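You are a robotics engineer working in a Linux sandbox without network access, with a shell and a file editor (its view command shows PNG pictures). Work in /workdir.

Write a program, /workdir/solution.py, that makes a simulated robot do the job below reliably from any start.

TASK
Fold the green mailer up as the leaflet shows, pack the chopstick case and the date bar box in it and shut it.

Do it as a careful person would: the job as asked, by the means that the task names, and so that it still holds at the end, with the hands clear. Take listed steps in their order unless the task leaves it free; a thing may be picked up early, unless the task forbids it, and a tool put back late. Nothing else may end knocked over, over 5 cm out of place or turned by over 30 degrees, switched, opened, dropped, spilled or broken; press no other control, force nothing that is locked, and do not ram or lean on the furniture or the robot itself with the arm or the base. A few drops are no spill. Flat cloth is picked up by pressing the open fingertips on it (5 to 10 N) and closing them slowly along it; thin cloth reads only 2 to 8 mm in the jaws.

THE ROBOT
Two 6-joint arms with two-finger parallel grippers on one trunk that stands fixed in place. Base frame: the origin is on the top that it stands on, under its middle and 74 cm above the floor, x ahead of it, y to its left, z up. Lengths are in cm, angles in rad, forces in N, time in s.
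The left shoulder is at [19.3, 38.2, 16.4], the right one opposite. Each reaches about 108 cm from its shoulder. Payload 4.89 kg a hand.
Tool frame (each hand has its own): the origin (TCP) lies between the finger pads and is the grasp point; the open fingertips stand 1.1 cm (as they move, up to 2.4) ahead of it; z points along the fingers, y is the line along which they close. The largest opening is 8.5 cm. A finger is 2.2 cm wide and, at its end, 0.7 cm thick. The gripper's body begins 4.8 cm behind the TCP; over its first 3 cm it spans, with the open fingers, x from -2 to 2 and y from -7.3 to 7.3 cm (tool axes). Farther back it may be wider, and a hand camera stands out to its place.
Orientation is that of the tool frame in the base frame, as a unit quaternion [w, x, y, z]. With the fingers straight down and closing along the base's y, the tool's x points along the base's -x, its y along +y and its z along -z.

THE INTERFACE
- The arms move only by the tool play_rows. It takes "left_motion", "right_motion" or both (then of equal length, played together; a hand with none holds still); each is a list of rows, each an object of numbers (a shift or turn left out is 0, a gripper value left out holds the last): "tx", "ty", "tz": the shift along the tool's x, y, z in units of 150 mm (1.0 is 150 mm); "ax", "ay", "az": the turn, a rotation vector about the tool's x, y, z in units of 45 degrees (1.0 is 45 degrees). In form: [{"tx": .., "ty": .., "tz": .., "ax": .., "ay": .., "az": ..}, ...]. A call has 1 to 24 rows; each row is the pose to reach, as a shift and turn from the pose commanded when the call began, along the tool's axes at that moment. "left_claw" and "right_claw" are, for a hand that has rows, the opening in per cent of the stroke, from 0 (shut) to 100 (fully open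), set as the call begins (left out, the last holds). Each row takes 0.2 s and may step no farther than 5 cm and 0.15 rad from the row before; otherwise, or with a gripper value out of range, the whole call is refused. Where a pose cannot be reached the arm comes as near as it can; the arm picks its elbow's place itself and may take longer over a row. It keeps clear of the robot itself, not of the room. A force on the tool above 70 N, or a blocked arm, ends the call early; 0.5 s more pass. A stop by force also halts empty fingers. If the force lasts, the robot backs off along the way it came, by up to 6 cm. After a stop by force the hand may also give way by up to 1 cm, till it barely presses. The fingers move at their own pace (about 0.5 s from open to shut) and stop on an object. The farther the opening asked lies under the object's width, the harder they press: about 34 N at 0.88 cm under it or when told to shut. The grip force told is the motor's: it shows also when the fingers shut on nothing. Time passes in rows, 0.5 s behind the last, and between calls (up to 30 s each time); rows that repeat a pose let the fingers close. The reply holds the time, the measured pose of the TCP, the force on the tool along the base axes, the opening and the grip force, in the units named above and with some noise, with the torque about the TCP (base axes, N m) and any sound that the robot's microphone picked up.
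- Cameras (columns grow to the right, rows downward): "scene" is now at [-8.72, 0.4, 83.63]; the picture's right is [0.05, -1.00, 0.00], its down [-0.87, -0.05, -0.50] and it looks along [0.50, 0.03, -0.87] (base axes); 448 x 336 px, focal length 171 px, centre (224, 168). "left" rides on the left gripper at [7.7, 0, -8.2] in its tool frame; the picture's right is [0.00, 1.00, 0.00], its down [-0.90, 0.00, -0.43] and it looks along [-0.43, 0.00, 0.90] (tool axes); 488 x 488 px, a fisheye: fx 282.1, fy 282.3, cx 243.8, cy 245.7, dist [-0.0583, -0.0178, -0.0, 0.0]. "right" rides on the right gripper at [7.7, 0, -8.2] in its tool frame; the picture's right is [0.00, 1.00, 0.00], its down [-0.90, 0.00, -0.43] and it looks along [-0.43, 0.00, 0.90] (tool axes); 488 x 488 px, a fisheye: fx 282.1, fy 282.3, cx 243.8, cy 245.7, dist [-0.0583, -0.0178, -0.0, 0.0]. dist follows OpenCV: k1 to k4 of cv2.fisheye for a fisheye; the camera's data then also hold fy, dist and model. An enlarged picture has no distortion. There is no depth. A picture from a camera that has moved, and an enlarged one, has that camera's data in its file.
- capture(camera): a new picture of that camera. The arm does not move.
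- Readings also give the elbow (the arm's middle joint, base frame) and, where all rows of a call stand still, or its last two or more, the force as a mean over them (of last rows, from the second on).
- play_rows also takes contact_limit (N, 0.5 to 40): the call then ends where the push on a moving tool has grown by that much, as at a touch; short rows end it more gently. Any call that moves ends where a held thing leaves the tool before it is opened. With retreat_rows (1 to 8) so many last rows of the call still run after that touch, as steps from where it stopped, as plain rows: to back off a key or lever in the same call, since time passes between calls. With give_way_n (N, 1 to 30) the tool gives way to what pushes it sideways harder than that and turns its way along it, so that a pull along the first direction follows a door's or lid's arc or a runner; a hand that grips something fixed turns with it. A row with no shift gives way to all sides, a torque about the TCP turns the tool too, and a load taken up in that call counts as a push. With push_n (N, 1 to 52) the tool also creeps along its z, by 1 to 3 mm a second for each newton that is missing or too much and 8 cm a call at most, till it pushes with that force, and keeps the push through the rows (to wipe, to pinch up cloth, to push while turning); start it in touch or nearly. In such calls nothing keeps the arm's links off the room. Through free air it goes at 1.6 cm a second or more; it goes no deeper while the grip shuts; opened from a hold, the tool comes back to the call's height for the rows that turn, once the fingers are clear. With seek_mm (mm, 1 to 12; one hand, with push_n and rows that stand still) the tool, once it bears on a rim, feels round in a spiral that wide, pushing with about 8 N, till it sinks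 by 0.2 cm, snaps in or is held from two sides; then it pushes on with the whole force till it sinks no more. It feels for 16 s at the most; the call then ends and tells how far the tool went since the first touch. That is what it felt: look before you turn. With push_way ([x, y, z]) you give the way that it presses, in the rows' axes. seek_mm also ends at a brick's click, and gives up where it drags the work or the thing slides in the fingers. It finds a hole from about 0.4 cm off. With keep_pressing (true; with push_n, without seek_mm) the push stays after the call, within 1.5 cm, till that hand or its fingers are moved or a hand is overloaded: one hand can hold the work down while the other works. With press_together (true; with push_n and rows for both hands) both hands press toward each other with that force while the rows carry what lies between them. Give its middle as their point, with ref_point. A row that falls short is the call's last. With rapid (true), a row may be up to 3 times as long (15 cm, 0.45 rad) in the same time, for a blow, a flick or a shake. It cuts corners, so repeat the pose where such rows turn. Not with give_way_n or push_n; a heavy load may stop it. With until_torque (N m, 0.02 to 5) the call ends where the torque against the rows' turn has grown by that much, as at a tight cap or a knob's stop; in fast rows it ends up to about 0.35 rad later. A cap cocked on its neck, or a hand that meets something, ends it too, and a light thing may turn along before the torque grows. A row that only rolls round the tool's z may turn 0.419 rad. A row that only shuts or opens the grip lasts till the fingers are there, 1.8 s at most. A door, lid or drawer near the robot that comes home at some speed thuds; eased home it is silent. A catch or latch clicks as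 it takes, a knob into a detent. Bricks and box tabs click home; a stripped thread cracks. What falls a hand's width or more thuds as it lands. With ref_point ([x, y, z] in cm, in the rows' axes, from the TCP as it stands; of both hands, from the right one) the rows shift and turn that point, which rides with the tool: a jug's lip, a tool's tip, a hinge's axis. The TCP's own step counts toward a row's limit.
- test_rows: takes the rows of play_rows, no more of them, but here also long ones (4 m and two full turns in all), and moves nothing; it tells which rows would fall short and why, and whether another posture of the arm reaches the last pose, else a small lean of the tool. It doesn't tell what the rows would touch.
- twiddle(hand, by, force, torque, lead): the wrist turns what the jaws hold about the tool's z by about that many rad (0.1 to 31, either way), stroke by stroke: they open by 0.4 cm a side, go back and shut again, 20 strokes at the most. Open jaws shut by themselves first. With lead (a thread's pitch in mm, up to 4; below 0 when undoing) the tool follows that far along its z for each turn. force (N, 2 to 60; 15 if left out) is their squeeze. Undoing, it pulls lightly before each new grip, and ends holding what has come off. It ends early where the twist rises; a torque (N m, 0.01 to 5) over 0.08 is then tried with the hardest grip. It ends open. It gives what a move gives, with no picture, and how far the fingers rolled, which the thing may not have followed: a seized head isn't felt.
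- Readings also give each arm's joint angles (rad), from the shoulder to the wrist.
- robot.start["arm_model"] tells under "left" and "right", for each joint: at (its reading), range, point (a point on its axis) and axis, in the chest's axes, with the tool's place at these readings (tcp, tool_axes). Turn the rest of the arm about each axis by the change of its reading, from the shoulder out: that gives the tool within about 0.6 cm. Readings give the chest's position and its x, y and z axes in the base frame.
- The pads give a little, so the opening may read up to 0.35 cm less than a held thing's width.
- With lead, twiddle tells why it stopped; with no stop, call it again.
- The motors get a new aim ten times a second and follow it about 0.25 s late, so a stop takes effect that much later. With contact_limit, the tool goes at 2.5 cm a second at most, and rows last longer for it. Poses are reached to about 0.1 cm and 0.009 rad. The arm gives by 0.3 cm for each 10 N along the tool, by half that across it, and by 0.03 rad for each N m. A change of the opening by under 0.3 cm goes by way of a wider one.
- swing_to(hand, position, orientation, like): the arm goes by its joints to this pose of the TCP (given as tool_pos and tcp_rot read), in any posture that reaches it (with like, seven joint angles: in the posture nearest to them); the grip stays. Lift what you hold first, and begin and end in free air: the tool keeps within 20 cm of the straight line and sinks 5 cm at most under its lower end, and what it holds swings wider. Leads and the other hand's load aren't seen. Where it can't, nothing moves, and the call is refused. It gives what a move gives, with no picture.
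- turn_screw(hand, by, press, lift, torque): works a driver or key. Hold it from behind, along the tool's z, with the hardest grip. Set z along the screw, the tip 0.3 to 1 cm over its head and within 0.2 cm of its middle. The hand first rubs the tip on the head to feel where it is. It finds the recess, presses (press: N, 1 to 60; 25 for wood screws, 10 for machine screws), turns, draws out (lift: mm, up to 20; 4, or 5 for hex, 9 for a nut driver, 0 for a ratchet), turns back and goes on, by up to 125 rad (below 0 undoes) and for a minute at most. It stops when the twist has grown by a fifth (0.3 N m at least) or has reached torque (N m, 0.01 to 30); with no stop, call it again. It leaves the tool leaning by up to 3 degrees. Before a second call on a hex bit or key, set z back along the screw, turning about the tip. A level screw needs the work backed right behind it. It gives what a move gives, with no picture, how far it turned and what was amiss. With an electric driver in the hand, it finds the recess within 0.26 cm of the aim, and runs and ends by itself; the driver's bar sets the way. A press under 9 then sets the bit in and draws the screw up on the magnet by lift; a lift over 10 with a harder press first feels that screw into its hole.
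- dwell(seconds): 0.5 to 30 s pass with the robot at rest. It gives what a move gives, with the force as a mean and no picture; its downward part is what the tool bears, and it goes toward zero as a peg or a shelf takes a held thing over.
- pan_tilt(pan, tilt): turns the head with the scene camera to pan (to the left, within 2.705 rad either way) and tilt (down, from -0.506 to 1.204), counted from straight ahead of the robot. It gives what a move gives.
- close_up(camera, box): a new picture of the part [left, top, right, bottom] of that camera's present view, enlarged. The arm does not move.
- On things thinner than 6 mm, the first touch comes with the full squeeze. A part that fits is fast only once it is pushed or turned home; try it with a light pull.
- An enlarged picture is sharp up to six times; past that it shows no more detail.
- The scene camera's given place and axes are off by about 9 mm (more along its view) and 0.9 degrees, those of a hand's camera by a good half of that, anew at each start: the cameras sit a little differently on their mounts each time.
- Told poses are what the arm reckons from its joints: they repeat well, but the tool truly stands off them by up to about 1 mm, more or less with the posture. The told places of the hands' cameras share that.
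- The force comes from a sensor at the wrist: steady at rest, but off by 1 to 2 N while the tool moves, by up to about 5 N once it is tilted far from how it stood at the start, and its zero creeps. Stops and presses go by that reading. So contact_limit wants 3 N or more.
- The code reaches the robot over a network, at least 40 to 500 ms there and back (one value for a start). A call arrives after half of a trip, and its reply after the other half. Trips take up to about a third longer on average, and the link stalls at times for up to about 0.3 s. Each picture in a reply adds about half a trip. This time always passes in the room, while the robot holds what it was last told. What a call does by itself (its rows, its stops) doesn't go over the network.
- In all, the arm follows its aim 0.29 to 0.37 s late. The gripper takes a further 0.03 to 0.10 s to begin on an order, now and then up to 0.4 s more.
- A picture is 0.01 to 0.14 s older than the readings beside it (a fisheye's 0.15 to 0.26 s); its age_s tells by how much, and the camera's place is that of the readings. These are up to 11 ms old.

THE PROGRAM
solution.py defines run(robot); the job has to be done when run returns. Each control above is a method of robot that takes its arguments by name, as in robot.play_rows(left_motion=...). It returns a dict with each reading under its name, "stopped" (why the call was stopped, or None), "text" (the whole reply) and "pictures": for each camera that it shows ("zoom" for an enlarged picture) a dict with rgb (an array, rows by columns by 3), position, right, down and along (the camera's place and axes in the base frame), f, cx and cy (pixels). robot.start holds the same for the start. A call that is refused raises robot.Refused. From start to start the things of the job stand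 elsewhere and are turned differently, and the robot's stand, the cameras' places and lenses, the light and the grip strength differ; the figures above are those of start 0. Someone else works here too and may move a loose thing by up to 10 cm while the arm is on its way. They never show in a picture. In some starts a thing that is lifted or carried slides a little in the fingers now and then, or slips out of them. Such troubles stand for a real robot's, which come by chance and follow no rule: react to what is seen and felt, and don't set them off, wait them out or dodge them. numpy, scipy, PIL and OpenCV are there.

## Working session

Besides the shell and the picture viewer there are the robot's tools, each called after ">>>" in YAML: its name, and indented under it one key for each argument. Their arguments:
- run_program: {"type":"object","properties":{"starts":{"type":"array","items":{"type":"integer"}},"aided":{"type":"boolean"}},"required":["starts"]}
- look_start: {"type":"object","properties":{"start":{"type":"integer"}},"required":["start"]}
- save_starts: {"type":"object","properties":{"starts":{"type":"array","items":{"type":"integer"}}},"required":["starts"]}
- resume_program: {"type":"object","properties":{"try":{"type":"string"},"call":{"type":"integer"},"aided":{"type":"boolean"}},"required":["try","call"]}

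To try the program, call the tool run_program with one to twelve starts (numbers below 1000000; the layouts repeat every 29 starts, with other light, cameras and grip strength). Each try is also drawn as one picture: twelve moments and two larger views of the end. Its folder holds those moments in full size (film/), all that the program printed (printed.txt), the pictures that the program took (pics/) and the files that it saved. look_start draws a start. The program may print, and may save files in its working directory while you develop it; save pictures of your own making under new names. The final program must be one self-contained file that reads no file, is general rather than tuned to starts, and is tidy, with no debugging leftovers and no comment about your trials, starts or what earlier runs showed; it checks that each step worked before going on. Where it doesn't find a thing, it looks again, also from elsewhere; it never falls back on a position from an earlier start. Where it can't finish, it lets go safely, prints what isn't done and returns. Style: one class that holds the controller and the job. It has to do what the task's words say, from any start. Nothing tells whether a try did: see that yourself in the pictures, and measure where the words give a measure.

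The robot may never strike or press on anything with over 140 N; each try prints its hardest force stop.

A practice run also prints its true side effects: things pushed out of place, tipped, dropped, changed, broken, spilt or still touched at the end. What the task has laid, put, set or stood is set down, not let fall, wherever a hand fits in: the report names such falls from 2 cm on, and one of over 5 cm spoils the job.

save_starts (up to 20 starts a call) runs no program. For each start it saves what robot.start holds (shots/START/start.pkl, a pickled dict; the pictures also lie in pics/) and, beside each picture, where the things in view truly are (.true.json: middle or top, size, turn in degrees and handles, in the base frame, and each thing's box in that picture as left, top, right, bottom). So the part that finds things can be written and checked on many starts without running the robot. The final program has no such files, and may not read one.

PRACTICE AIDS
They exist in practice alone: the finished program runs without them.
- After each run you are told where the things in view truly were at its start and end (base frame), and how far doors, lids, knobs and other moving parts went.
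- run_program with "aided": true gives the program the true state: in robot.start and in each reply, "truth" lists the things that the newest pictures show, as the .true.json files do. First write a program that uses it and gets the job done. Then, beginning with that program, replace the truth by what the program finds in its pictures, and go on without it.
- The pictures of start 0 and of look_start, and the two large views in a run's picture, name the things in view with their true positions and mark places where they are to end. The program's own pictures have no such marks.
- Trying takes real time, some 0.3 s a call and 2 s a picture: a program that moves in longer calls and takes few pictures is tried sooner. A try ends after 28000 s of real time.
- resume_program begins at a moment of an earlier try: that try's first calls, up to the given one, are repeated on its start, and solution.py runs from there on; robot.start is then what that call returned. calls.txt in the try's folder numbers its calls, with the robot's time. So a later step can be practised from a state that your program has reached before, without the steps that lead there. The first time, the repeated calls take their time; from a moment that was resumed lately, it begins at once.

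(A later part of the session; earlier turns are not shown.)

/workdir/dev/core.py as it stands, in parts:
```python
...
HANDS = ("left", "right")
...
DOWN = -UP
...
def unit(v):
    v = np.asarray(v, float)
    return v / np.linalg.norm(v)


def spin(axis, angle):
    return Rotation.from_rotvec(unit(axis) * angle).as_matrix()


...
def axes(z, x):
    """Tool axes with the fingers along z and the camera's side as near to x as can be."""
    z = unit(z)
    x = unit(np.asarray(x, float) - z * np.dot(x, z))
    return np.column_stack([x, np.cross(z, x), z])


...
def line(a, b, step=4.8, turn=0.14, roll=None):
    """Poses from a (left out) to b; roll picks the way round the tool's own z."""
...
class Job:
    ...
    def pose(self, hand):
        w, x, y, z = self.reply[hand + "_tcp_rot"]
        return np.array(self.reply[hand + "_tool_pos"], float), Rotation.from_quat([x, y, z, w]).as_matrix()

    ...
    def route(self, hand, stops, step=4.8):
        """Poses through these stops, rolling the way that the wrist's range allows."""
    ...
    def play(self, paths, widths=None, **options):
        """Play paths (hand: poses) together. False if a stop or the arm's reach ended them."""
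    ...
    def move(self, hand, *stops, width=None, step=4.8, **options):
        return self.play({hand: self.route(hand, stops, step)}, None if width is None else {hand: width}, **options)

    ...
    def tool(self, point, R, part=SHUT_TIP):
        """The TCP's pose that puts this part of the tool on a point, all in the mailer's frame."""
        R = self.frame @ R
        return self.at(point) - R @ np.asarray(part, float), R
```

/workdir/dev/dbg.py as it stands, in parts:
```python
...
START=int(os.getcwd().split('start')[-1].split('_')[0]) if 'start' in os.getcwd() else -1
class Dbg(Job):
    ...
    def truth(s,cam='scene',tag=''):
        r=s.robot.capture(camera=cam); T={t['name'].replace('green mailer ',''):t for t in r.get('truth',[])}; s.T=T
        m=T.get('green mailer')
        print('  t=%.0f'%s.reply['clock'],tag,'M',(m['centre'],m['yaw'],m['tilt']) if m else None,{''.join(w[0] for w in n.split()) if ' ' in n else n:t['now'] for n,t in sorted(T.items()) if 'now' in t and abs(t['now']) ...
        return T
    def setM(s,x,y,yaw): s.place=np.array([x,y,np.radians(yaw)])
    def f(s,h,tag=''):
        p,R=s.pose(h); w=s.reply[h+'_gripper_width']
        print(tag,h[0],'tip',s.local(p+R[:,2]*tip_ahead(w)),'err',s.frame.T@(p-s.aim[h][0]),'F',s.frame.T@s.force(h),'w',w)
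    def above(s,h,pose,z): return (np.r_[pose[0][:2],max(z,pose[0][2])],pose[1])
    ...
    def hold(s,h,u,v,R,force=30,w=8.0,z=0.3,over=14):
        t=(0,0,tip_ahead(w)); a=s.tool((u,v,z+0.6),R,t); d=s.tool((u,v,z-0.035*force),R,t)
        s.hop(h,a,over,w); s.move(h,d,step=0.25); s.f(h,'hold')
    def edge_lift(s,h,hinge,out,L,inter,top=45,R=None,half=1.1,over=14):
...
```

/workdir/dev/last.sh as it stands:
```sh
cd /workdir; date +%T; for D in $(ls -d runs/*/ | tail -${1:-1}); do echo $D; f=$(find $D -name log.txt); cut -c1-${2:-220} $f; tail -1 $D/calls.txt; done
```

```bash
bash /workdir/dev/last.sh 3 300
```

```text
12:56:11
runs/016_start0/
(array([40.01, 10.02, 16.39]), array([[-0., -1., -0.],
       [-1.,  0.,  0.],
       [-0.,  0., -1.]])) 0.0
(array([40.  , 10.02, 16.38]), array([[-0.  , -1.  ,  0.01],
       [-1.  ,  0.  ,  0.  ],
       [-0.  , -0.01, -1.  ]])) 4.0
(array([40.  , 10.02, 16.38]), array([[-0.  , -1.  ,  0.01],
       [-1.  ,  0.  ,  0.  ],
       [-0.  , -0.01, -1.  ]])) 8.5
(array([40.01, 10.01, 16.35]), array([[-1.,  0.,  0.],
       [ 0.,  1.,  0.],
       [-0.,  0., -1.]])) 0.0
hold l tip [-0.05  4.96  0.26] err [-0.06 -0.05  0.22] F [0.48 1.21 5.9 ] w 8.06
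 l tip [0.6  2.04 0.26] err [ 0.02 -0.02  0.19] F [-0.3  3.1  6.4] w 8.14
  t=28  M ([27.5, 1.9, 0.2], 79.0, 0) {}
 l tip [0.57 1.98 0.28] err [-0.   -0.07  0.21] F [-0.94 -0.39  6.5 ] w 8.14
  t=30  M ([27.5, 1.9, 0.2], 79.0, 0) {}
 l tip [0.05 4.9  0.27] err [ 0.06 -0.1   0.23] F [-0.04 -2.96  6.  ] w 8.06
  t=32  M ([25.9, 1.6, 0.2], 75.0, 0) {}
hold l tip [-0.07  4.96  0.27] err [-0.08 -0.04  0.57] F [ 1.19  2.91 15.9 ] w 8.28
 l tip [ 0.71  2.11 -0.06] err [-0.06  0.01  0.21] F [-0.5  3.8  7.7] w 8.35
  t=37  M ([28.1, 1.4, 0.2], 76.0, 0) {}
 l tip [ 0.77  2.01 -0.09] err [-0.01 -0.09  0.18] F [1.13 0.41 6.4 ] w 8.35
  t=38  M ([28.1, 1.4, 0.2], 76.0, 0) {}
 l tip [ 0.01  4.81 -0.03] err [ 0.   -0.18  0.24] F [ 1.21 -2.58  6.9 ] w 8.35
  t=40  M ([26.3, 1.2, 0.2], 72.0, 0) {}
STOP stopped in row 3 (left hand): the held thing left the tool; the commanded pose is now the measured one
hold l tip [-0.13  4.98  0.21] err [-0.13 -0.02  0.93] F [ 3.52  5.67 27.3 ] w 8.53
STOP stopped in row 3 (left hand): the force on the tool passed its limit at 70 N (the readings are from after the 
 l tip [-0.03  4.54  0.21] err [0. 0. 0.] F [-0.1 -1.3  4.6] w 8.06
  t=45  M ([26.6, 1.0, 0.2], 72.0, 0) {}
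 l tip [ 0.89  2.18 -0.58] err [-0.03  0.04  0.11] F [-0.9   2.76 11.3 ] w 8.6
  t=48  M ([27.8, 1.0, 0.2], 75.0, 0) {}
 l tip [ 0.    4.91 -0.67] err [ 0.01 -0.09  0.05] F [ 1.53 -3.08  5.7 ] w 8.53
  t=50  M ([26.0, 0.8, 0.2], 73.0, 0) {}
40 49.8 s capture
runs/016_start29/
hold l tip [ 0.04 -2.13  0.22] err [ 0.04 -0.14  0.89] F [ 4.31  2.98 26.7 ] w 8.21
  !! right hand out of reach, appro row 4 (row 4: the arm would meet the robot's body; short by 3.1 cm and 0.122 rad)
  !! right hand out of reach, appro row 1 (row 1: the arm would meet the robot's body; short by 4.3 cm and 0.14 rad)
edge r tip [-52.83  -6.81  20.31] err [0. 0. 0.] F [-0.53  0.61 -0.2 ] w 0.0
  !! right hand out of reach, appro row 1 (row 1: the arm would meet the robot's body; short by 4.4 cm and 0.14 rad)
lifted r tip [-52.83  -6.81  20.31] err [0. 0. 0.] F [-0.31  0.55  0.  ] w 0.0
  !! right hand out of reach, appro row 1 (row 1: the arm would meet the robot's body; short by 4.2 cm and 0.14 rad)
  t=12  M ([25.3, 2.1, 0.2], 79.0, 0) {}
  !! right hand out of reach, appro row 1 (row 1: the arm would meet the robot's body; short by 4.3 cm and 0.14 rad)
 r tip [-52.83  -6.81  20.31] err [0. 0. 0.] F [-0.33  0.65  0.1 ] w 0.0
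  t=13  M ([25.3, 2.1, 0.2], 79.0, 0) {}
  !! right hand out of reach, appro row 1 (row 1: the arm would meet the robot's body; short by 4.8 cm and 0.14 rad)
 r tip [-52.83  -6.81  20.31] err [0. 0. 0.] F [-0.27  0.86  0.  ] w 0.0
  t=14  M ([25.3, 2.1, 0.2], 79.0, 0) {}
  !! right hand out of reach, appro row 1 (row 1: the arm would meet the robot's body; short by 4.8 cm and 0.122 rad)
 r tip [-52.83  -6.81  20.31] err [0. 0. 0.] F [-0.39  0.94 -0.2 ] w 0.0
  t=15  M ([25.3, 2.1, 0.2], 79.0, 0) {}
  !! right hand out of reach, appro row 1 (row 1: the arm would meet the robot's body; short by 4.5 cm and 0.105 rad)
 r tip [-52.83  -6.81  20.31] err [0. 0. 0.] F [-0.5   1.02 -0.2 ] w 0.0
  t=22  M ([25.3, 2.1, 0.2], 79.0, 0) {}
  !! right hand out of reach, appro row 2 (row 2: the arm would meet the robot's body; short by 4.7 cm and 0.14 rad)
  !! right hand out of reach, appro row 1 (row 1: the arm would meet the robot's body; short by 4.4 cm and 0.122 rad)
edge r tip [-52.83  -6.81  20.31] err [0. 0. 0.] F [-0.66  0.79 -0.2 ] w 0.0
  !! right hand out of reach, appro row 1 (row 1: the arm would meet the robot's body; short by 4.5 cm and 0.122 rad)
lifted r tip [-52.83  -6.81  20.31] err [0. 0. 0.] F [-0.25  0.77  0.  ] w 0.0
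  !! right hand out of reach, appro row 1 (row 1: the arm would meet the robot's body; short by 4.9 cm and 0.14 rad)
  t=25  M ([25.3, 2.1, 0.2], 79.0, 0) {}
  !! right hand out of reach, appro row 1 (row 1: the arm would meet the robot's body; short by 4.5 cm and 0.122 rad)
 r tip [-52.83  -6.81  20.31] err [0. 0. 0.] F [-0.33  0.65 -0.2 ] w 0.0
  t=26  M ([25.3, 2.1, 0.2], 79.0, 0) {}
  !! right hand out of reach, appro row 1 (row 1: the arm would meet the robot's body; short by 4.9 cm and 0.122 rad)
 r tip [-52.83  -6.81  20.31] err [0. 0. 0.] F [-0.61  0.49  0.3 ] w 0.0
  t=27  M ([25.3, 2.1, 0.2], 79.0, 0) {}
25 27.4 s capture
runs/016_start58/
  !! left hand out of reach, approa row 6 (row 6: the arm would meet the robot's body; short by 0.6 cm and 0.0 rad)
  !! left hand out of reach, approa row 2 (row 2: the arm would meet the robot's body; short by 0.4 cm and 0.0 rad)
hold l tip [47.25  9.85 24.76] err [0. 0. 0.] F [-0.14  0.18  0.6 ] w 8.03
edge r tip [ -3.43 -13.87  -0.03] err [0.06 0.03 0.02] F [ 0.73 -0.06  0.6 ] w 0.0
lifted r tip [ -3.48 -10.42  11.01] err [ 0.01  0.01 -0.  ] F [-0.12 -0.94 -0.4 ] w 0.0
  t=16  M ([25.0, 2.2, 0.2], 79.0, 0) {}
  !! right hand out of reach, appro row 14 (row 14: the arm would meet the other arm; short by 2.1 cm and 0.0 rad)
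 r tip [-3.49  3.09 18.41] err [0. 0. 0.] F [ 0.31 -0.55  0.1 ] w 0.0
  t=20  M ([25.0, 2.2, 0.2], 79.0, 0) {}
  !! right hand out of reach, appro row 1 (row 1: the arm would meet the other arm; short by 2.1 cm and 0.0 rad)
 r tip [-3.49  3.08 18.4 ] err [0. 0. 0.] F [ 0.27 -0.86  0.  ] w 0.0
  t=21  M ([25.0, 2.2, 0.2], 79.0, 0) {}
  t=22  M ([25.0, 2.2, 0.2], 79.0, 0) {}
 r tip [-3.55 -2.66  0.31] err [-0.06 -0.07  0.01] F [0.85 0.37 0.5 ] w 0.0
  t=31  M ([25.0, 2.2, 0.2], 79.0, 0) {}
  t=31  M ([25.0, 2.2, 0.2], 79.0, 0) {}
20 31.7 s capture
```

```bash
cd /workdir && ls && ls dev runs && cat dev/core.py && cat dev/dbg.py && cat dev/last.sh && cat dev/vis.py
```

```text
dev
pics
runs
shots
solution.py
start0
tmp
dev:
core.py
dbg.py
last.sh
lib0.py
vis.py

runs:
002_start1
004_start15
005_start0
006_start0
007_start0
008_start0
009_start0
010_start0
011_start0
012_start0
013_start0
013_start29
014_start0
014_start29
015_start0
016_start0
016_start29
016_start58
import cv2
import numpy as np
from scipy.optimize import least_squares
from scipy.spatial.transform import Rotation

HANDS = ("left", "right")
UP = np.array([0.0, 0.0, 1.0])
DOWN = -UP
STROKE = 8.5
SHUT_TIP = np.array([0.0, 0.0, 2.4])


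def unit(v):
    v = np.asarray(v, float)
    return v / np.linalg.norm(v)


def spin(axis, angle):
    return Rotation.from_rotvec(unit(axis) * angle).as_matrix()


def rotvec(R):
    return Rotation.from_matrix(R).as_rotvec()


def axes(z, x):
    """Tool axes with the fingers along z and the camera's side as near to x as can be."""
    z = unit(z)
    x = unit(np.asarray(x, float) - z * np.dot(x, z))
    return np.column_stack([x, np.cross(z, x), z])


def tip_ahead(width):
    """How far the fingertips stand ahead of the TCP at this opening."""
    return 1.1 + 0.94 * (np.sqrt(5.706 ** 2 - (width / 2 - 0.51) ** 2) - 4.3)


def line(a, b, step=4.8, turn=0.14, roll=None):
    """Poses from a (left out) to b; roll picks the way round the tool's own z."""
    tilt = np.cross(a[1][:, 2], b[1][:, 2])
    size = np.arctan2(np.linalg.norm(tilt), a[1][:, 2] @ b[1][:, 2])
    tilt = tilt / (np.linalg.norm(tilt) + 1e-12) * size
    rest = (Rotation.from_rotvec(tilt).as_matrix() @ a[1]).T @ b[1]
    twist = np.arctan2(rest[1, 0], rest[0, 0])
    if roll:
        twist -= 2 * np.pi * np.sign(twist)
    n = int(max(1, np.ceil(max(np.linalg.norm(b[0] - a[0]) / step, np.hypot(size, twist) / turn) - 1e-6)))
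    return [(a[0] + (b[0] - a[0]) * t, Rotation.from_rotvec(tilt * t).as_matrix() @ a[1] @ spin(UP, twist * t))
            for t in np.arange(1, n + 1) / n]


class Job:
    def __init__(self, robot):
        self.robot = robot
        self.reply = robot.start
        self.model = robot.start.get("arm_model")
        self.chest = np.array(robot.start["chest position"], float)
        self.aim = {h: self.pose(h) for h in HANDS}
        self.place = np.zeros(3)

    # ---- the arms

    def pose(self, hand):
        w, x, y, z = self.reply[hand + "_tcp_rot"]
        return np.array(self.reply[hand + "_tool_pos"], float), Rotation.from_quat([x, y, z, w]).as_matrix()

    def force(self, hand):
        return np.array(self.reply[hand + "_contact_force"], float)

    def forward(self, hand, joints):
        """The TCP's pose, and each joint's point and axis, at these joint angles."""
        m = self.model[hand]
        R, t, points, ways = np.eye(3), self.chest.copy(), [], []
        for angle, at, point, axis in zip(joints, m["at"], np.array(m["point"]), np.array(m["axis"])):
            points.append(R @ point + t)
            ways.append(R @ axis)
            if axis.any():
                turn = cv2.Rodrigues(unit(axis) * (angle - at))[0]
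                R, t = R @ turn, t + R @ (point - turn @ point)
        return R @ m["tcp"] + t, R @ np.array(m["tool_axes"]).T, np.array(points), np.array(ways)

    def inverse(self, hand, pose, joints):
        joints = np.array(joints, float)
        for _ in range(12):
            p, R, points, ways = self.forward(hand, joints)
            miss = np.r_[pose[0] - p, 30 * rotvec(pose[1] @ R.T)]
            if np.linalg.norm(miss) < 0.05:
                break
            J = np.hstack([np.cross(ways, p - points), 30 * ways]).T
            joints += np.clip(J.T @ np.linalg.solve(J @ J.T + 0.3 * np.eye(6), miss), -0.4, 0.4)
        return joints

    def route(self, hand, stops, step=4.8):
        """Poses through these stops, rolling the way that the wrist's range allows."""
        path, last, joints = [], self.aim[hand], self.reply[hand + "_joint angles"]
        for stop in stops:
            options = []
            for roll in (False, True):
                leg, q = line(last, stop, step, roll=roll), joints
                for pose in leg:
                    q = self.inverse(hand, pose, q)
                options.append((abs(q[6]), leg, q))
                if abs(q[6]) < 2.95:
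                    break
            _, leg, joints = min(options, key=lambda o: o[0])
            path, last = path + leg, stop
        return path

    def rows(self, hand, poses):
        p0, R0 = self.aim[hand]
        keys = ("tx", "ty", "tz", "ax", "ay", "az")
        return [dict(zip(keys, map(float, np.r_[R0.T @ (p - p0) / 15, rotvec(R0.T @ R) / (np.pi / 4)])))
                for p, R in poses]

    def play(self, paths, widths=None, **options):
        """Play paths (hand: poses) together. False if a stop or the arm's reach ended them."""
        todo = {}
        for hand, path in paths.items():
            todo[hand], last = [], self.aim[hand]
            for pose in path:
                todo[hand] += line(last, pose, 4.95, 0.148)
                last = pose
        count = max(map(len, todo.values()))
        todo = {h: p + p[-1:] * (count - len(p)) for h, p in todo.items()}
        claws = {h + "_claw": float(np.clip(100 * w / STROKE, 0, 100)) for h, w in (widths or {}).items()}
        while count:
            n = min(count, 20 if count > 24 else 24)
            while any(np.linalg.norm(rotvec(self.aim[h][1].T @ R)) > 2.9 for h in todo for _, R in todo[h][:n]):
                n -= 1
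            motion = {h + "_motion": self.rows(h, p[:n]) for h, p in todo.items()}
            self.reply = self.robot.play_rows(**motion, **claws, **options)
            stopped = self.reply["stopped"]
            short = [h for h in todo if any(k.startswith(h + " hand out of reach") for k in self.reply)]
            self.note(stopped, short)
            for h in todo:
                self.aim[h] = self.pose(h) if stopped or h in short else todo[h][n - 1]
            if stopped and "left the tool" in stopped:
                near = lambda h: min(range(n), key=lambda k: np.linalg.norm(todo[h][k][0] - self.aim[h][0]))
                return self.play({h: p[min(near(h) + 1, count - 1):] for h, p in todo.items()}, **options)
            if stopped or short:
                return False
            todo, count, claws = {h: p[n:] for h, p in todo.items()}, count - n, {}
        return True

    def move(self, hand, *stops, width=None, step=4.8, **options):
        return self.play({hand: self.route(hand, stops, step)}, None if width is None else {hand: width}, **options)

    def note(self, stopped, short):
        pass

    # ---- the mailer's frame: u along its length, v toward the lid, z up from the table

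    @property
    def frame(self):
        return spin(UP, self.place[2])

    def at(self, point):
        return np.r_[self.place[:2], 0.0] + self.frame @ np.asarray(point, float)

    def local(self, point):
        return self.frame.T @ (point - np.r_[self.place[:2], 0.0])

    def tool(self, point, R, part=SHUT_TIP):
        """The TCP's pose that puts this part of the tool on a point, all in the mailer's frame."""
        R = self.frame @ R
        return self.at(point) - R @ np.asarray(part, float), R

import os, builtins, pickle
np.set_printoptions(precision=2,suppress=True,linewidth=200)
_log=open('log.txt','w')
def print(*a): builtins.print(*a,file=_log,flush=True)
START=int(os.getcwd().split('start')[-1].split('_')[0]) if 'start' in os.getcwd() else -1
class Dbg(Job):
    def __init__(s,robot):
        super().__init__(robot)
        if s.model is None: s.model=ARM
        s.T={}
    def note(s,stopped,short):
        if stopped and 'changed by as much' not in stopped: print('STOP',stopped[:110])
        for k,v in s.reply.items():
            if 'out of reach' in k or 'sound' in k or 'hear' in k or 'micro' in k: print('  !!',k[:30],str(v)[:200])
    def truth(s,cam='scene',tag=''):
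        r=s.robot.capture(camera=cam); T={t['name'].replace('green mailer ',''):t for t in r.get('truth',[])}; s.T=T
        m=T.get('green mailer')
        print('  t=%.0f'%s.reply['clock'],tag,'M',(m['centre'],m['yaw'],m['tilt']) if m else None,{''.join(w[0] for w in n.split()) if ' ' in n else n:t['now'] for n,t in sorted(T.items()) if 'now' in t and abs(t['now'])>0.9})
        return T
    def setM(s,x,y,yaw): s.place=np.array([x,y,np.radians(yaw)])
    def f(s,h,tag=''):
        p,R=s.pose(h); w=s.reply[h+'_gripper_width']
        print(tag,h[0],'tip',s.local(p+R[:,2]*tip_ahead(w)),'err',s.frame.T@(p-s.aim[h][0]),'F',s.frame.T@s.force(h),'w',w)
    def above(s,h,pose,z): return (np.r_[pose[0][:2],max(z,pose[0][2])],pose[1])
    def hop(s,h,pose,z=14,width=None):
        return s.move(h,s.above(h,s.aim[h],z),s.above(h,pose,z),pose,width=width)
    def hold(s,h,u,v,R,force=30,w=8.0,z=0.3,over=14):
        t=(0,0,tip_ahead(w)); a=s.tool((u,v,z+0.6),R,t); d=s.tool((u,v,z-0.035*force),R,t)
        s.hop(h,a,over,w); s.move(h,d,step=0.25); s.f(h,'hold')
    def edge_lift(s,h,hinge,out,L,inter,top=45,R=None,half=1.1,over=14):
        out=np.array([*out,0.]); H=np.array([*hinge,0.])
        if R is None: R=axes(DOWN,out)
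        def at(r,z): return s.tool(H+out*(r+half)+UP*z,R)
        s.hop(h,at(L+0.6,0.6),over,0)
        s.play({h:[at(L+0.6,0.3),at(L+0.5,0.1),at(L+0.3,-0.03),at(L+0.1,-0.05)]+[at(L-inter*k,-0.05) for k in (0.3,0.6,1)]}); s.f(h,'edge')
        r=L-inter
        s.play({h:[at(r*np.cos(a),r*np.sin(a)) for a in np.radians([2,5,9,14,20,27,35,45])*top/45]}); s.f(h,'lifted')
        def pe(a,d=1.0,gap=0):
            t=np.radians(a)
            if a<=90: return at(L*np.cos(t)+0.15*np.sin(t)+gap,max(L*np.sin(t)-d,0.2))
            return at((L-d)*np.cos(t)+0.15*np.sin(t)+gap,0.15+(L-d)*np.sin(t)-0.15*np.cos(t))
        a=np.radians(top); s.play({h:[at((L+.5)*np.cos(a),(L+.5)*np.sin(a)),at(L+0.6,L*np.sin(a)*0.8),pe(top*0.3,1,0.6)]})
        return pe
ARM={'left': {'at': [-1.29085, -0.35099, 0.0, 2.09056, 1.73992, 1.5708, -1.29085], 'range': [[-2.96706, 2.96706], [-1.65806, 1.95477], [0.0, 0.0], [0.03491, 2.86234], [-1.15192, 4.76475], [-2.96706, 2.96706], [-3.05433, 3.05433]], 'point': [[6.0, 42.0, 0.0], [19.26, 38.19, 0.0], [19.26, 38.19, 0.0], [2.64, 27.76, 39.91], [13.31, 64.9, 33.33], [25.52, 61.39, 33.33], [28.28, 71.01, 23.33]], 'axis': [[0.0, 0.0, -1.0], [-0.9611, 0.2763, 0.0], [0.0, 0.0, 0.0], [-0.9611, 0.2763, 0.0], [0.9611, -0.2763, 0.0], [0.2763, 0.9611, 0.0003], [-0.0002, -0.0003, 1.0]], 'slides': [False, False, False, False, False, False, False], 'tcp': [28.29, 71.01, 9.13], 'tool_axes': [[-1.0, -0.0001, -0.0002], [-0.0001, 1.0, 0.0003], [0.0002, 0.0003, -1.0]]}, 'right': {'at': [0.06056, 0.14678, 0.0, 1.64602, 1.79245, 1.57062, 0.06091], 'range': [[-2.96706, 2.96706], [-1.65806, 1.95477], [0.0, 0.0], [0.03491, 2.86234], [-1.15192, 4.76475], [-2.96706, 2.96706], [-3.05433, 3.05433]], 'point': [[6.0, -42.0, 0.0], [5.16, -28.23, 0.0], [5.16, -28.23, 0.0], [12.16, -40.92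, 42.05], [50.33, -38.61, 33.41], [49.56, -25.93, 33.41], [59.54, -25.32, 23.41]], 'axis': [[0.0, 0.0, 1.0], [-0.0606, 0.9982, 0.0], [0.0, 0.0, 0.0], [-0.0606, 0.9982, 0.0], [0.0606, -0.9982, 0.0], [-0.9982, -0.0606, 0.0004], [-0.0004, 0.0001, -1.0]], 'slides': [False, False, False, False, False, False, False], 'tcp': [59.53, -25.32, 9.21], 'tool_axes': [[-1.0, 0.0002, 0.0004], [0.0002, 1.0, 0.0001], [-0.0004, 0.0001, -1.0]]}}
cd /workdir; date +%T; for D in $(ls -d runs/*/ | tail -${1:-1}); do echo $D; f=$(find $D -name log.txt); cut -c1-${2:-220} $f; tail -1 $D/calls.txt; done
import numpy as np, cv2, json
from PIL import Image
def load(f):
    c=json.load(open(f.replace('.png','.json'))); c={k:(np.array(v) if isinstance(v,list) else v) for k,v in c.items()}
    c['rgb']=np.array(Image.open(f).convert('RGB')); return c
def project(c,P):
    d=np.asarray(P,float)-c['position']; x,y,z=d@c['right'],d@c['down'],d@c['along']
    if c.get('model')=='fisheye':
        r=np.hypot(x,y)+1e-9; t=np.arctan2(r,z); k=c['dist']; td=t*(1+k[0]*t**2+k[1]*t**4+k[2]*t**6+k[3]*t**8)
        td=np.where(t<1.25,td,9)
        return np.stack([c['f']*td*x/r+c['cx'],c['fy']*td*y/r+c['cy']],-1)
    z=np.where(z>1e-3,z,1e-3)
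    return np.stack([c['f']*x/z+c['cx'],c['f']*y/z+c['cy']],-1)
def ortho(c,cen,yaw,ur,vr,s=20,z=0.3):
    u=np.arange(ur[0],ur[1],1/s); v=np.arange(vr[1],vr[0],-1/s); U,V=np.meshgrid(u,v); a=np.radians(yaw)
    P=np.stack([cen[0]+U*np.cos(a)-V*np.sin(a),cen[1]+U*np.sin(a)+V*np.cos(a),U*0+z],-1)
    p=project(c,P).astype(np.float32)
    return cv2.remap(c['rgb'],p[...,0],p[...,1],cv2.INTER_CUBIC)
def grid(im,ur,vr,s,step=2):
    im=im.copy(); o=im.copy()
    for u in range(int(np.ceil(ur[0]/step))*step,int(ur[1])+1,step):
        x=int((u-ur[0])*s); cv2.line(o,(x,0),(x,im.shape[0]),(255,255,255),1); cv2.putText(im,str(u),(x+2,12),0,0.4,(255,255,0),1)
    for v in range(int(np.ceil(vr[0]/step))*step,int(vr[1])+1,step):
        y=int((vr[1]-v)*s); cv2.line(o,(0,y),(im.shape[1],y),(255,255,255),1); cv2.putText(im,str(v),(2,y-2),0,0.4,(255,255,0),1)
    return cv2.addWeighted(im,0.85,o,0.15,0)
```

```bash
cd /workdir && ls runs/016_start0/pics/ && cat solution.py | sed -n '/^def run/,$p' && cat tmp/mont.py
```

```text
000_left.json
000_left.png
000_right.json
000_right.png
000_scene.json
000_scene.png
005_zoom.json
005_zoom.png
008_zoom.json
008_zoom.png
011_zoom.json
011_zoom.png
015_zoom.json
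015_zoom.png
023_left.json
023_left.png
025_left.json
025_left.png
027_left.json
027_left.png
032_left.json
032_left.png
034_left.json
034_left.png
036_left.json
036_left.png
042_left.json
042_left.png
045_left.json
045_left.png
047_left.json
047_left.png
def run(robot):
    b=Dbg(robot); b.setM(25.3,2.1,79)
    if START==0:
        # look at the left gripper
        b.setM(0,0,0)
        b.play({'left':b.route('left',[b.tool((40,10,14),axes(DOWN,(0,-1,0)))]),'right':b.route('right',[b.tool((45,-7,10),axes((0,0.6,-0.45),UP))])},{'left':0,'right':8.5})
        for xd,w in (((0,-1,0),0),((0,-1,0),4),((0,-1,0),8.5),((-1,0,0),0)):
            b.move('left',(b.aim['left'][0],axes(DOWN,xd)),width=w); b.move('left',b.aim['left'])
            r=robot.close_up(camera='right',box=[114,0,374,260]); print(b.pose('left'),b.reply['left_gripper_width'])
        b.move('right',b.tool((45,-20,20),axes(DOWN,(-1,0,0))))
        b.setM(25.3,2.1,79)
        for F in (8,20,35):
            R=axes(DOWN,(0,-1,0)); t=(0,0,tip_ahead(8))
            b.hold('left',0,5,R,F,over=3); p,R0=b.aim['left']
            b.move('left',(p+[3,0,0],R0),step=0.6); b.f('left'); b.truth('left')
            b.move('left',(p+[3,0,0],spin(UP,0.25)@R0),step=0.6); b.f('left'); T=b.truth('left')
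            b.move('left',(p,R0),step=0.6); b.f('left'); T=b.truth('left')
            m=T['green mailer']; b.setM(*m['centre'][:2],m['yaw'])
    elif START==29:
        b.hold('left',0,-2,axes(DOWN,(1,0,0)),30)
        pe=b.edge_lift('right',(-17.72,0),(-1,0),6.6,0.35); b.truth('right')
        b.play({'right':[pe(a) for a in np.linspace(14,90,9)]}); b.f('right'); b.truth('right')
        R=axes(DOWN,(-1,0,0))
        P=[b.tool((-17.3-1.1+5.2*np.sin(t),0,0.85+5.2*np.cos(t)+0.15*np.sin(t)),R) for t in np.radians(np.linspace(10,90,9))]
        b.play({'right':P[:5]}); b.f('right'); b.truth('right')
        b.play({'right':P[5:]}); b.f('right'); b.truth('right')
        b.reply=robot.dwell(seconds=5)
        b.play({'right':P[::-2]+[pe(75),pe(60)]}); b.f('right'); b.truth('right')
        pe=b.edge_lift('right',(-10.33,0),(-1,0),7.25,0.3,over=8); b.truth('right')
        b.play({'right':[pe(a) for a in np.linspace(14,90,9)]}); b.f('right'); b.truth('right')
        b.play({'right':[pe(a) for a in np.linspace(90,30,5)]}); b.f('right'); b.truth('right')
    else:
        b.hold('left',3.5,11.3,spin((1,0,0),np.radians(-12))@axes(DOWN,(0,1,0)),30)
        pe=b.edge_lift('right',(-3.5,6.4),(0,-1),19.5,0.3,top=35); b.truth('right')
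        b.play({'right':[pe(a) for a in np.linspace(10,90,14)]}); b.f('right'); b.truth('right')
        b.play({'right':[pe(a) for a in np.linspace(90,35,8)]}); b.f('right'); b.truth('right')
        b.move('left',b.above('left',b.aim['left'],28)); b.truth('left')
        R=axes(DOWN,(0,-1,0))
        b.move('right',b.above('right',b.aim['right'],22))
        b.move('left',b.tool((22,-6,24),axes(DOWN,(1,0,0))))
        P=[b.tool((-3.5,6.4-9*np.cos(a),0.3+9*np.sin(a)),R) for a in np.radians([60,50,42,35,28,21,14,8,4,2,0])]
        b.move('right',b.above('right',P[0],22),P[0]); b.play({'right':P}); b.f('right'); b.truth('left'); b.truth('scene')
import sys, numpy as np
from PIL import Image, ImageDraw
def mont(files, out, cols, scale=1.0, labels=None):
    ims=[Image.open(f).convert('RGB') if isinstance(f,str) else Image.fromarray(f) for f in files]
    ims=[i.resize((int(i.width*scale),int(i.height*scale)),Image.LANCZOS) for i in ims]
    w=max(i.width for i in ims);h=max(i.height for i in ims)
    rows=(len(ims)+cols-1)//cols
    M=Image.new('RGB',(w*cols,h*rows))
    d=ImageDraw.Draw(M)
    for k,i in enumerate(ims):
        M.paste(i,((k%cols)*w,(k//cols)*h))
        d.text(((k%cols)*w+3,(k//cols)*h+3),labels[k] if labels else (files[k][-28:] if isinstance(files[k],str) else str(k)),fill=(255,255,0))
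    M.save(out)
if __name__=='__main__':
    mont(sys.argv[4:],sys.argv[1],int(sys.argv[2]),float(sys.argv[3]))
```

```bash
cd /workdir && python3 tmp/mont.py tmp/g.png 2 1.0 runs/016_start0/pics/0{05,08,11,15}_zoom.png && cat runs/016_start0/pics/005_zoom.json; head -8 $(find runs/016_start0 -name log.txt)
```

```text
{"position": [45.0, -10.81, 22.51], "right": [1.0, 0.0041, 0.0012], "down": [0.0042, -0.8859, -0.4638], "along": [-0.0008, 0.4638, -0.8859], "f": 274.3, "cx": 243.2, "cy": 466.8, "age_s": 0.212}(array([40.01, 10.02, 16.39]), array([[-0., -1., -0.],
       [-1.,  0.,  0.],
       [-0.,  0., -1.]])) 0.0
(array([40.  , 10.02, 16.38]), array([[-0.  , -1.  ,  0.01],
       [-1.  ,  0.  ,  0.  ],
       [-0.  , -0.01, -1.  ]])) 4.0
(array([40.  , 10.02, 16.38]), array([[-0.  , -1.  ,  0.01],
       [-1.  ,  0.  ,  0.  ],
```

View /workdir/tmp/g.png

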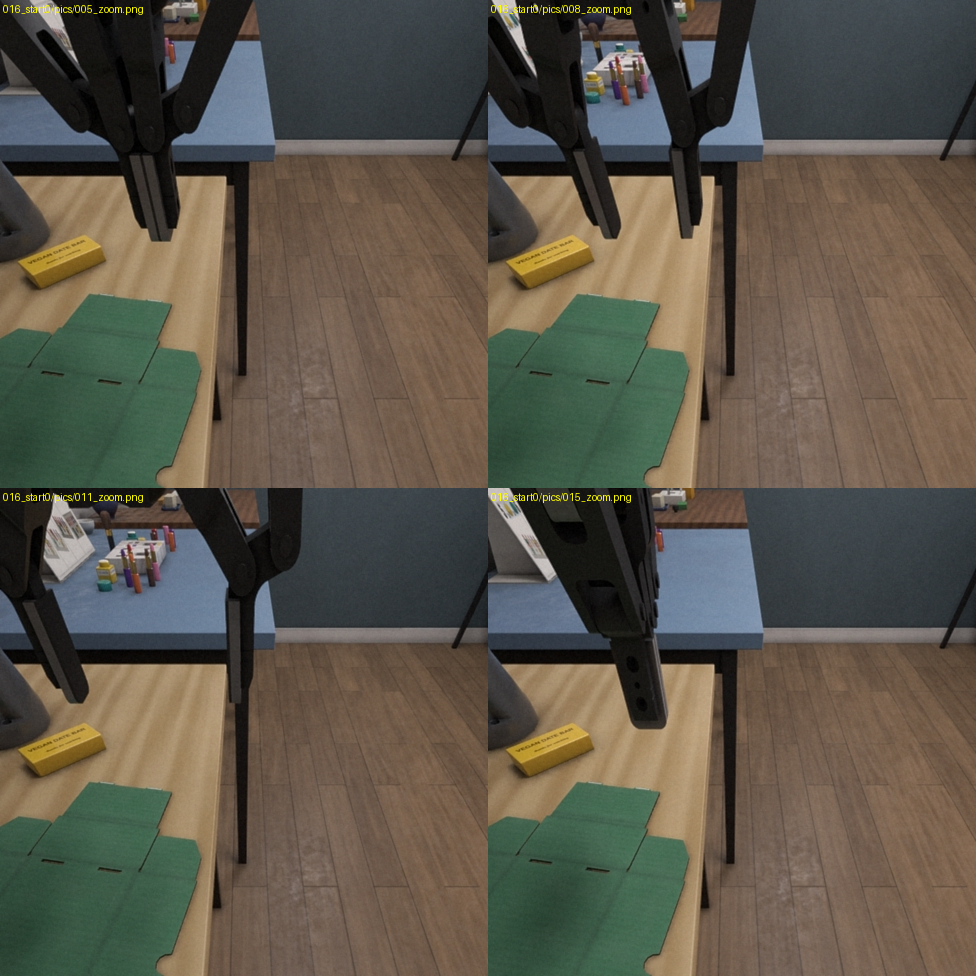

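View /workdir/start0/pics/000_scene.png

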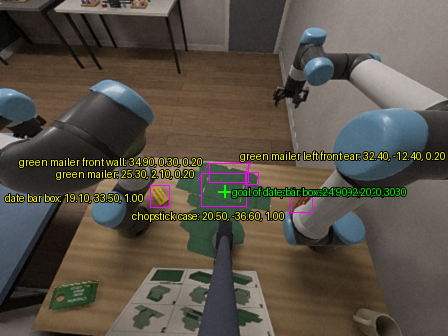

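```bash
cd /workdir && python3 - <<'E'
s=open('dev/core.py').read()
s=s.replace('''    def note(self, stopped, short):
        pass
''','''    def over(self, hand, pose, height):
        """Poses that go up to a height, round the arm's own foot and down to this pose."""
        foot = np.array(self.model[hand]["point"][0][:2]) + self.chest[:2]
        ends = [(np.r_[p[:2], max(p[2], height)], R) for p, R in (self.aim[hand], pose)]
        rise = self.route(hand, ends[:1]) if ends[0][0][2] > self.aim[hand][0][2] else []
        across = self.route(hand, ends)[max(len(rise), 1):]
        radii = [np.linalg.norm(p[:2] - foot) for p, _ in ends]
        for k, (p, R) in enumerate(across):
            least = min(np.interp(k + 1, [0, len(across)], radii), CLEAR_OF_FOOT)
            out = p[:2] - foot
            across[k] = np.r_[foot + unit(out) * max(np.linalg.norm(out), least), p[2]], R
        return rise + across + (line(ends[1], pose) if ends[1][0][2] > pose[0][2] else [])

    def hop(self, hand, pose, height=14.0, width=None):
        return self.play({hand: self.over(hand, pose, height)}, None if width is None else {hand: width})

    def note(self, stopped, short):
        pass
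''').replace('SHUT_TIP = np','CLEAR_OF_FOOT = 34.0\nSHUT_TIP = np')
open('dev/core.py','w').write(s)
s=open('dev/dbg.py').read()
a=s.index('    def hop(s'); b=s.index('    def hold(s')
s=s[:a]+'''    def home(s):
        s.play({h:s.over(h,(np.array([42,36*k,26.]),axes(DOWN,(0,k,0))),26) for h,k in zip(HANDS,(1,-1))},{'left':0,'right':0})
    def go(s,*a,**k):
        if not s.play(*a,**k): s.f('left'); s.f('right'); s.truth('scene'); raise SystemExit
'''+s[b:]
open('dev/dbg.py','w').write(s)
E
cat dev/core.py dev/dbg.py - > solution.py <<'E'
def ear(b,h,s,e,wall=78,top=160):
    # s: side (+-1), e: -1 front, +1 back
    a=np.radians(wall); up=np.array([0,e*np.cos(a),np.sin(a)]); inw=np.array([0,-e*np.sin(a),np.cos(a)]); out=np.array([s,0,0.])
    H=np.array([s*10.0,e*6.4,0.15])+up*3.6
    R=axes(DOWN,(s,0,0))
    def P(t,gap=0):
        t=np.radians(t); d=out*np.cos(t)+inw*np.sin(t); n=out*np.sin(t)-inw*np.cos(t)
        half=0.15+1.1*abs(n[0])+0.75*abs(n[1])
        q=H+d*4.2+n*(half+gap); q[2]=3.6
        return b.tool(q,R)
    b.hop(h,P(0,2.5),12,0)
    b.play({h:[P(t) for t in np.linspace(0,90,7)]}); b.f(h,'ear90'); b.truth(h)
    b.play({h:[P(t) for t in np.linspace(100,top,6)]}); b.f(h,'ear'); b.truth(h)
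    b.reply=b.robot.dwell(seconds=3)
    b.play({h:[P(top-15)]}); b.move(h,b.above(h,b.aim[h],12)); b.truth(h)
def run(robot):
    b=Dbg(robot); b.setM(25.3,2.1,79); b.home()
    if START==0:
        b.hold('left',6,11.3,spin((1,0,0),np.radians(-8))@axes(DOWN,(1,0,0)),30,w=0)
        pe=b.edge_lift('right',(6,6.4),(0,-1),19.5,0.3,top=35); b.truth('right')
        b.play({'right':[pe(a) for a in np.linspace(10,72,12)]}); b.f('right'); b.truth('right')
        b.play({'right':[pe(a) for a in np.linspace(72,25,8)]}); b.f('right'); b.truth('right')
        b.hop('left',b.tool((22,-6,24),axes(DOWN,(1,0,0))),26); b.truth('left')
        R=axes(DOWN,(0,-1,0))
        P=[b.tool((0,6.4-9*np.cos(a),0.3+9*np.sin(a)),R) for a in np.radians([55,42,35,28,21,14,8,4,2,0])]
        b.hop('right',P[0],20); b.play({'right':P}); b.f('right'); b.truth('left'); b.truth('scene')
    elif START==29:
        b.hold('left',4,0,axes(DOWN,(1,0,0)),30,w=4)
        pe=b.edge_lift('right',(-17.72,0),(-1,0),6.6,0.35); b.truth('right')
        b.play({'right':[pe(a) for a in np.linspace(14,90,9)]}); b.f('right'); b.truth('right')
        R=axes(DOWN,(-1,0,0))
        P=[b.tool((-17.3-1.1+5.2*np.sin(t),0,0.85+5.2*np.cos(t)+0.15*np.sin(t)),R) for t in np.radians(np.linspace(10,90,9))]
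        b.play({'right':P[:5]}); b.f('right'); b.truth('right')
        b.play({'right':P[5:]}); b.f('right'); b.truth('right')
        b.reply=robot.dwell(seconds=5)
        b.play({'right':P[::-2]+[pe(75),pe(60)]}); b.f('right'); b.truth('right')
        pe=b.edge_lift('right',(-10.33,0),(-1,0),7.25,0.3,over=8); b.truth('right')
        b.play({'right':[pe(a) for a in np.linspace(14,90,9)]}); b.f('right'); b.truth('right')
        b.play({'right':[pe(a) for a in np.linspace(90,30,5)]}); b.f('right'); b.truth('right')
    else:
        b.hold('left',3.5,3.5,axes(DOWN,(1,0,0)),32,w=0)
        pe=b.edge_lift('right',(3.5,-6.4),(0,-1),6.7,0.5); b.truth('right')
        b.play({'right':[pe(a) for a in np.linspace(14,90,9)]}); b.f('right'); b.truth('right')
        b.hop('right',b.tool((-4,-9,6),axes(DOWN,(0,-1,0))),5)
        R=axes(DOWN,(0,-1,0))
        P=[b.tool((-4,-6.4-(5.7*np.cos(t)+0.15*np.sin(t)+1.1),0.15+5.7*np.sin(t)-0.15*np.cos(t)),R) for t in np.radians(np.linspace(80,132,6))]
        b.play({'right':P}); b.reply=robot.dwell(seconds=5); b.f('right'); b.truth('right')
        b.play({'right':P[::-2]+[b.tool((-4,-11,6),R)]}); b.truth('right')
        ear(b,'right',-1,-1)
E
python3 -c "import ast;ast.parse(open('solution.py').read())"
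```

```text
(no output)
```

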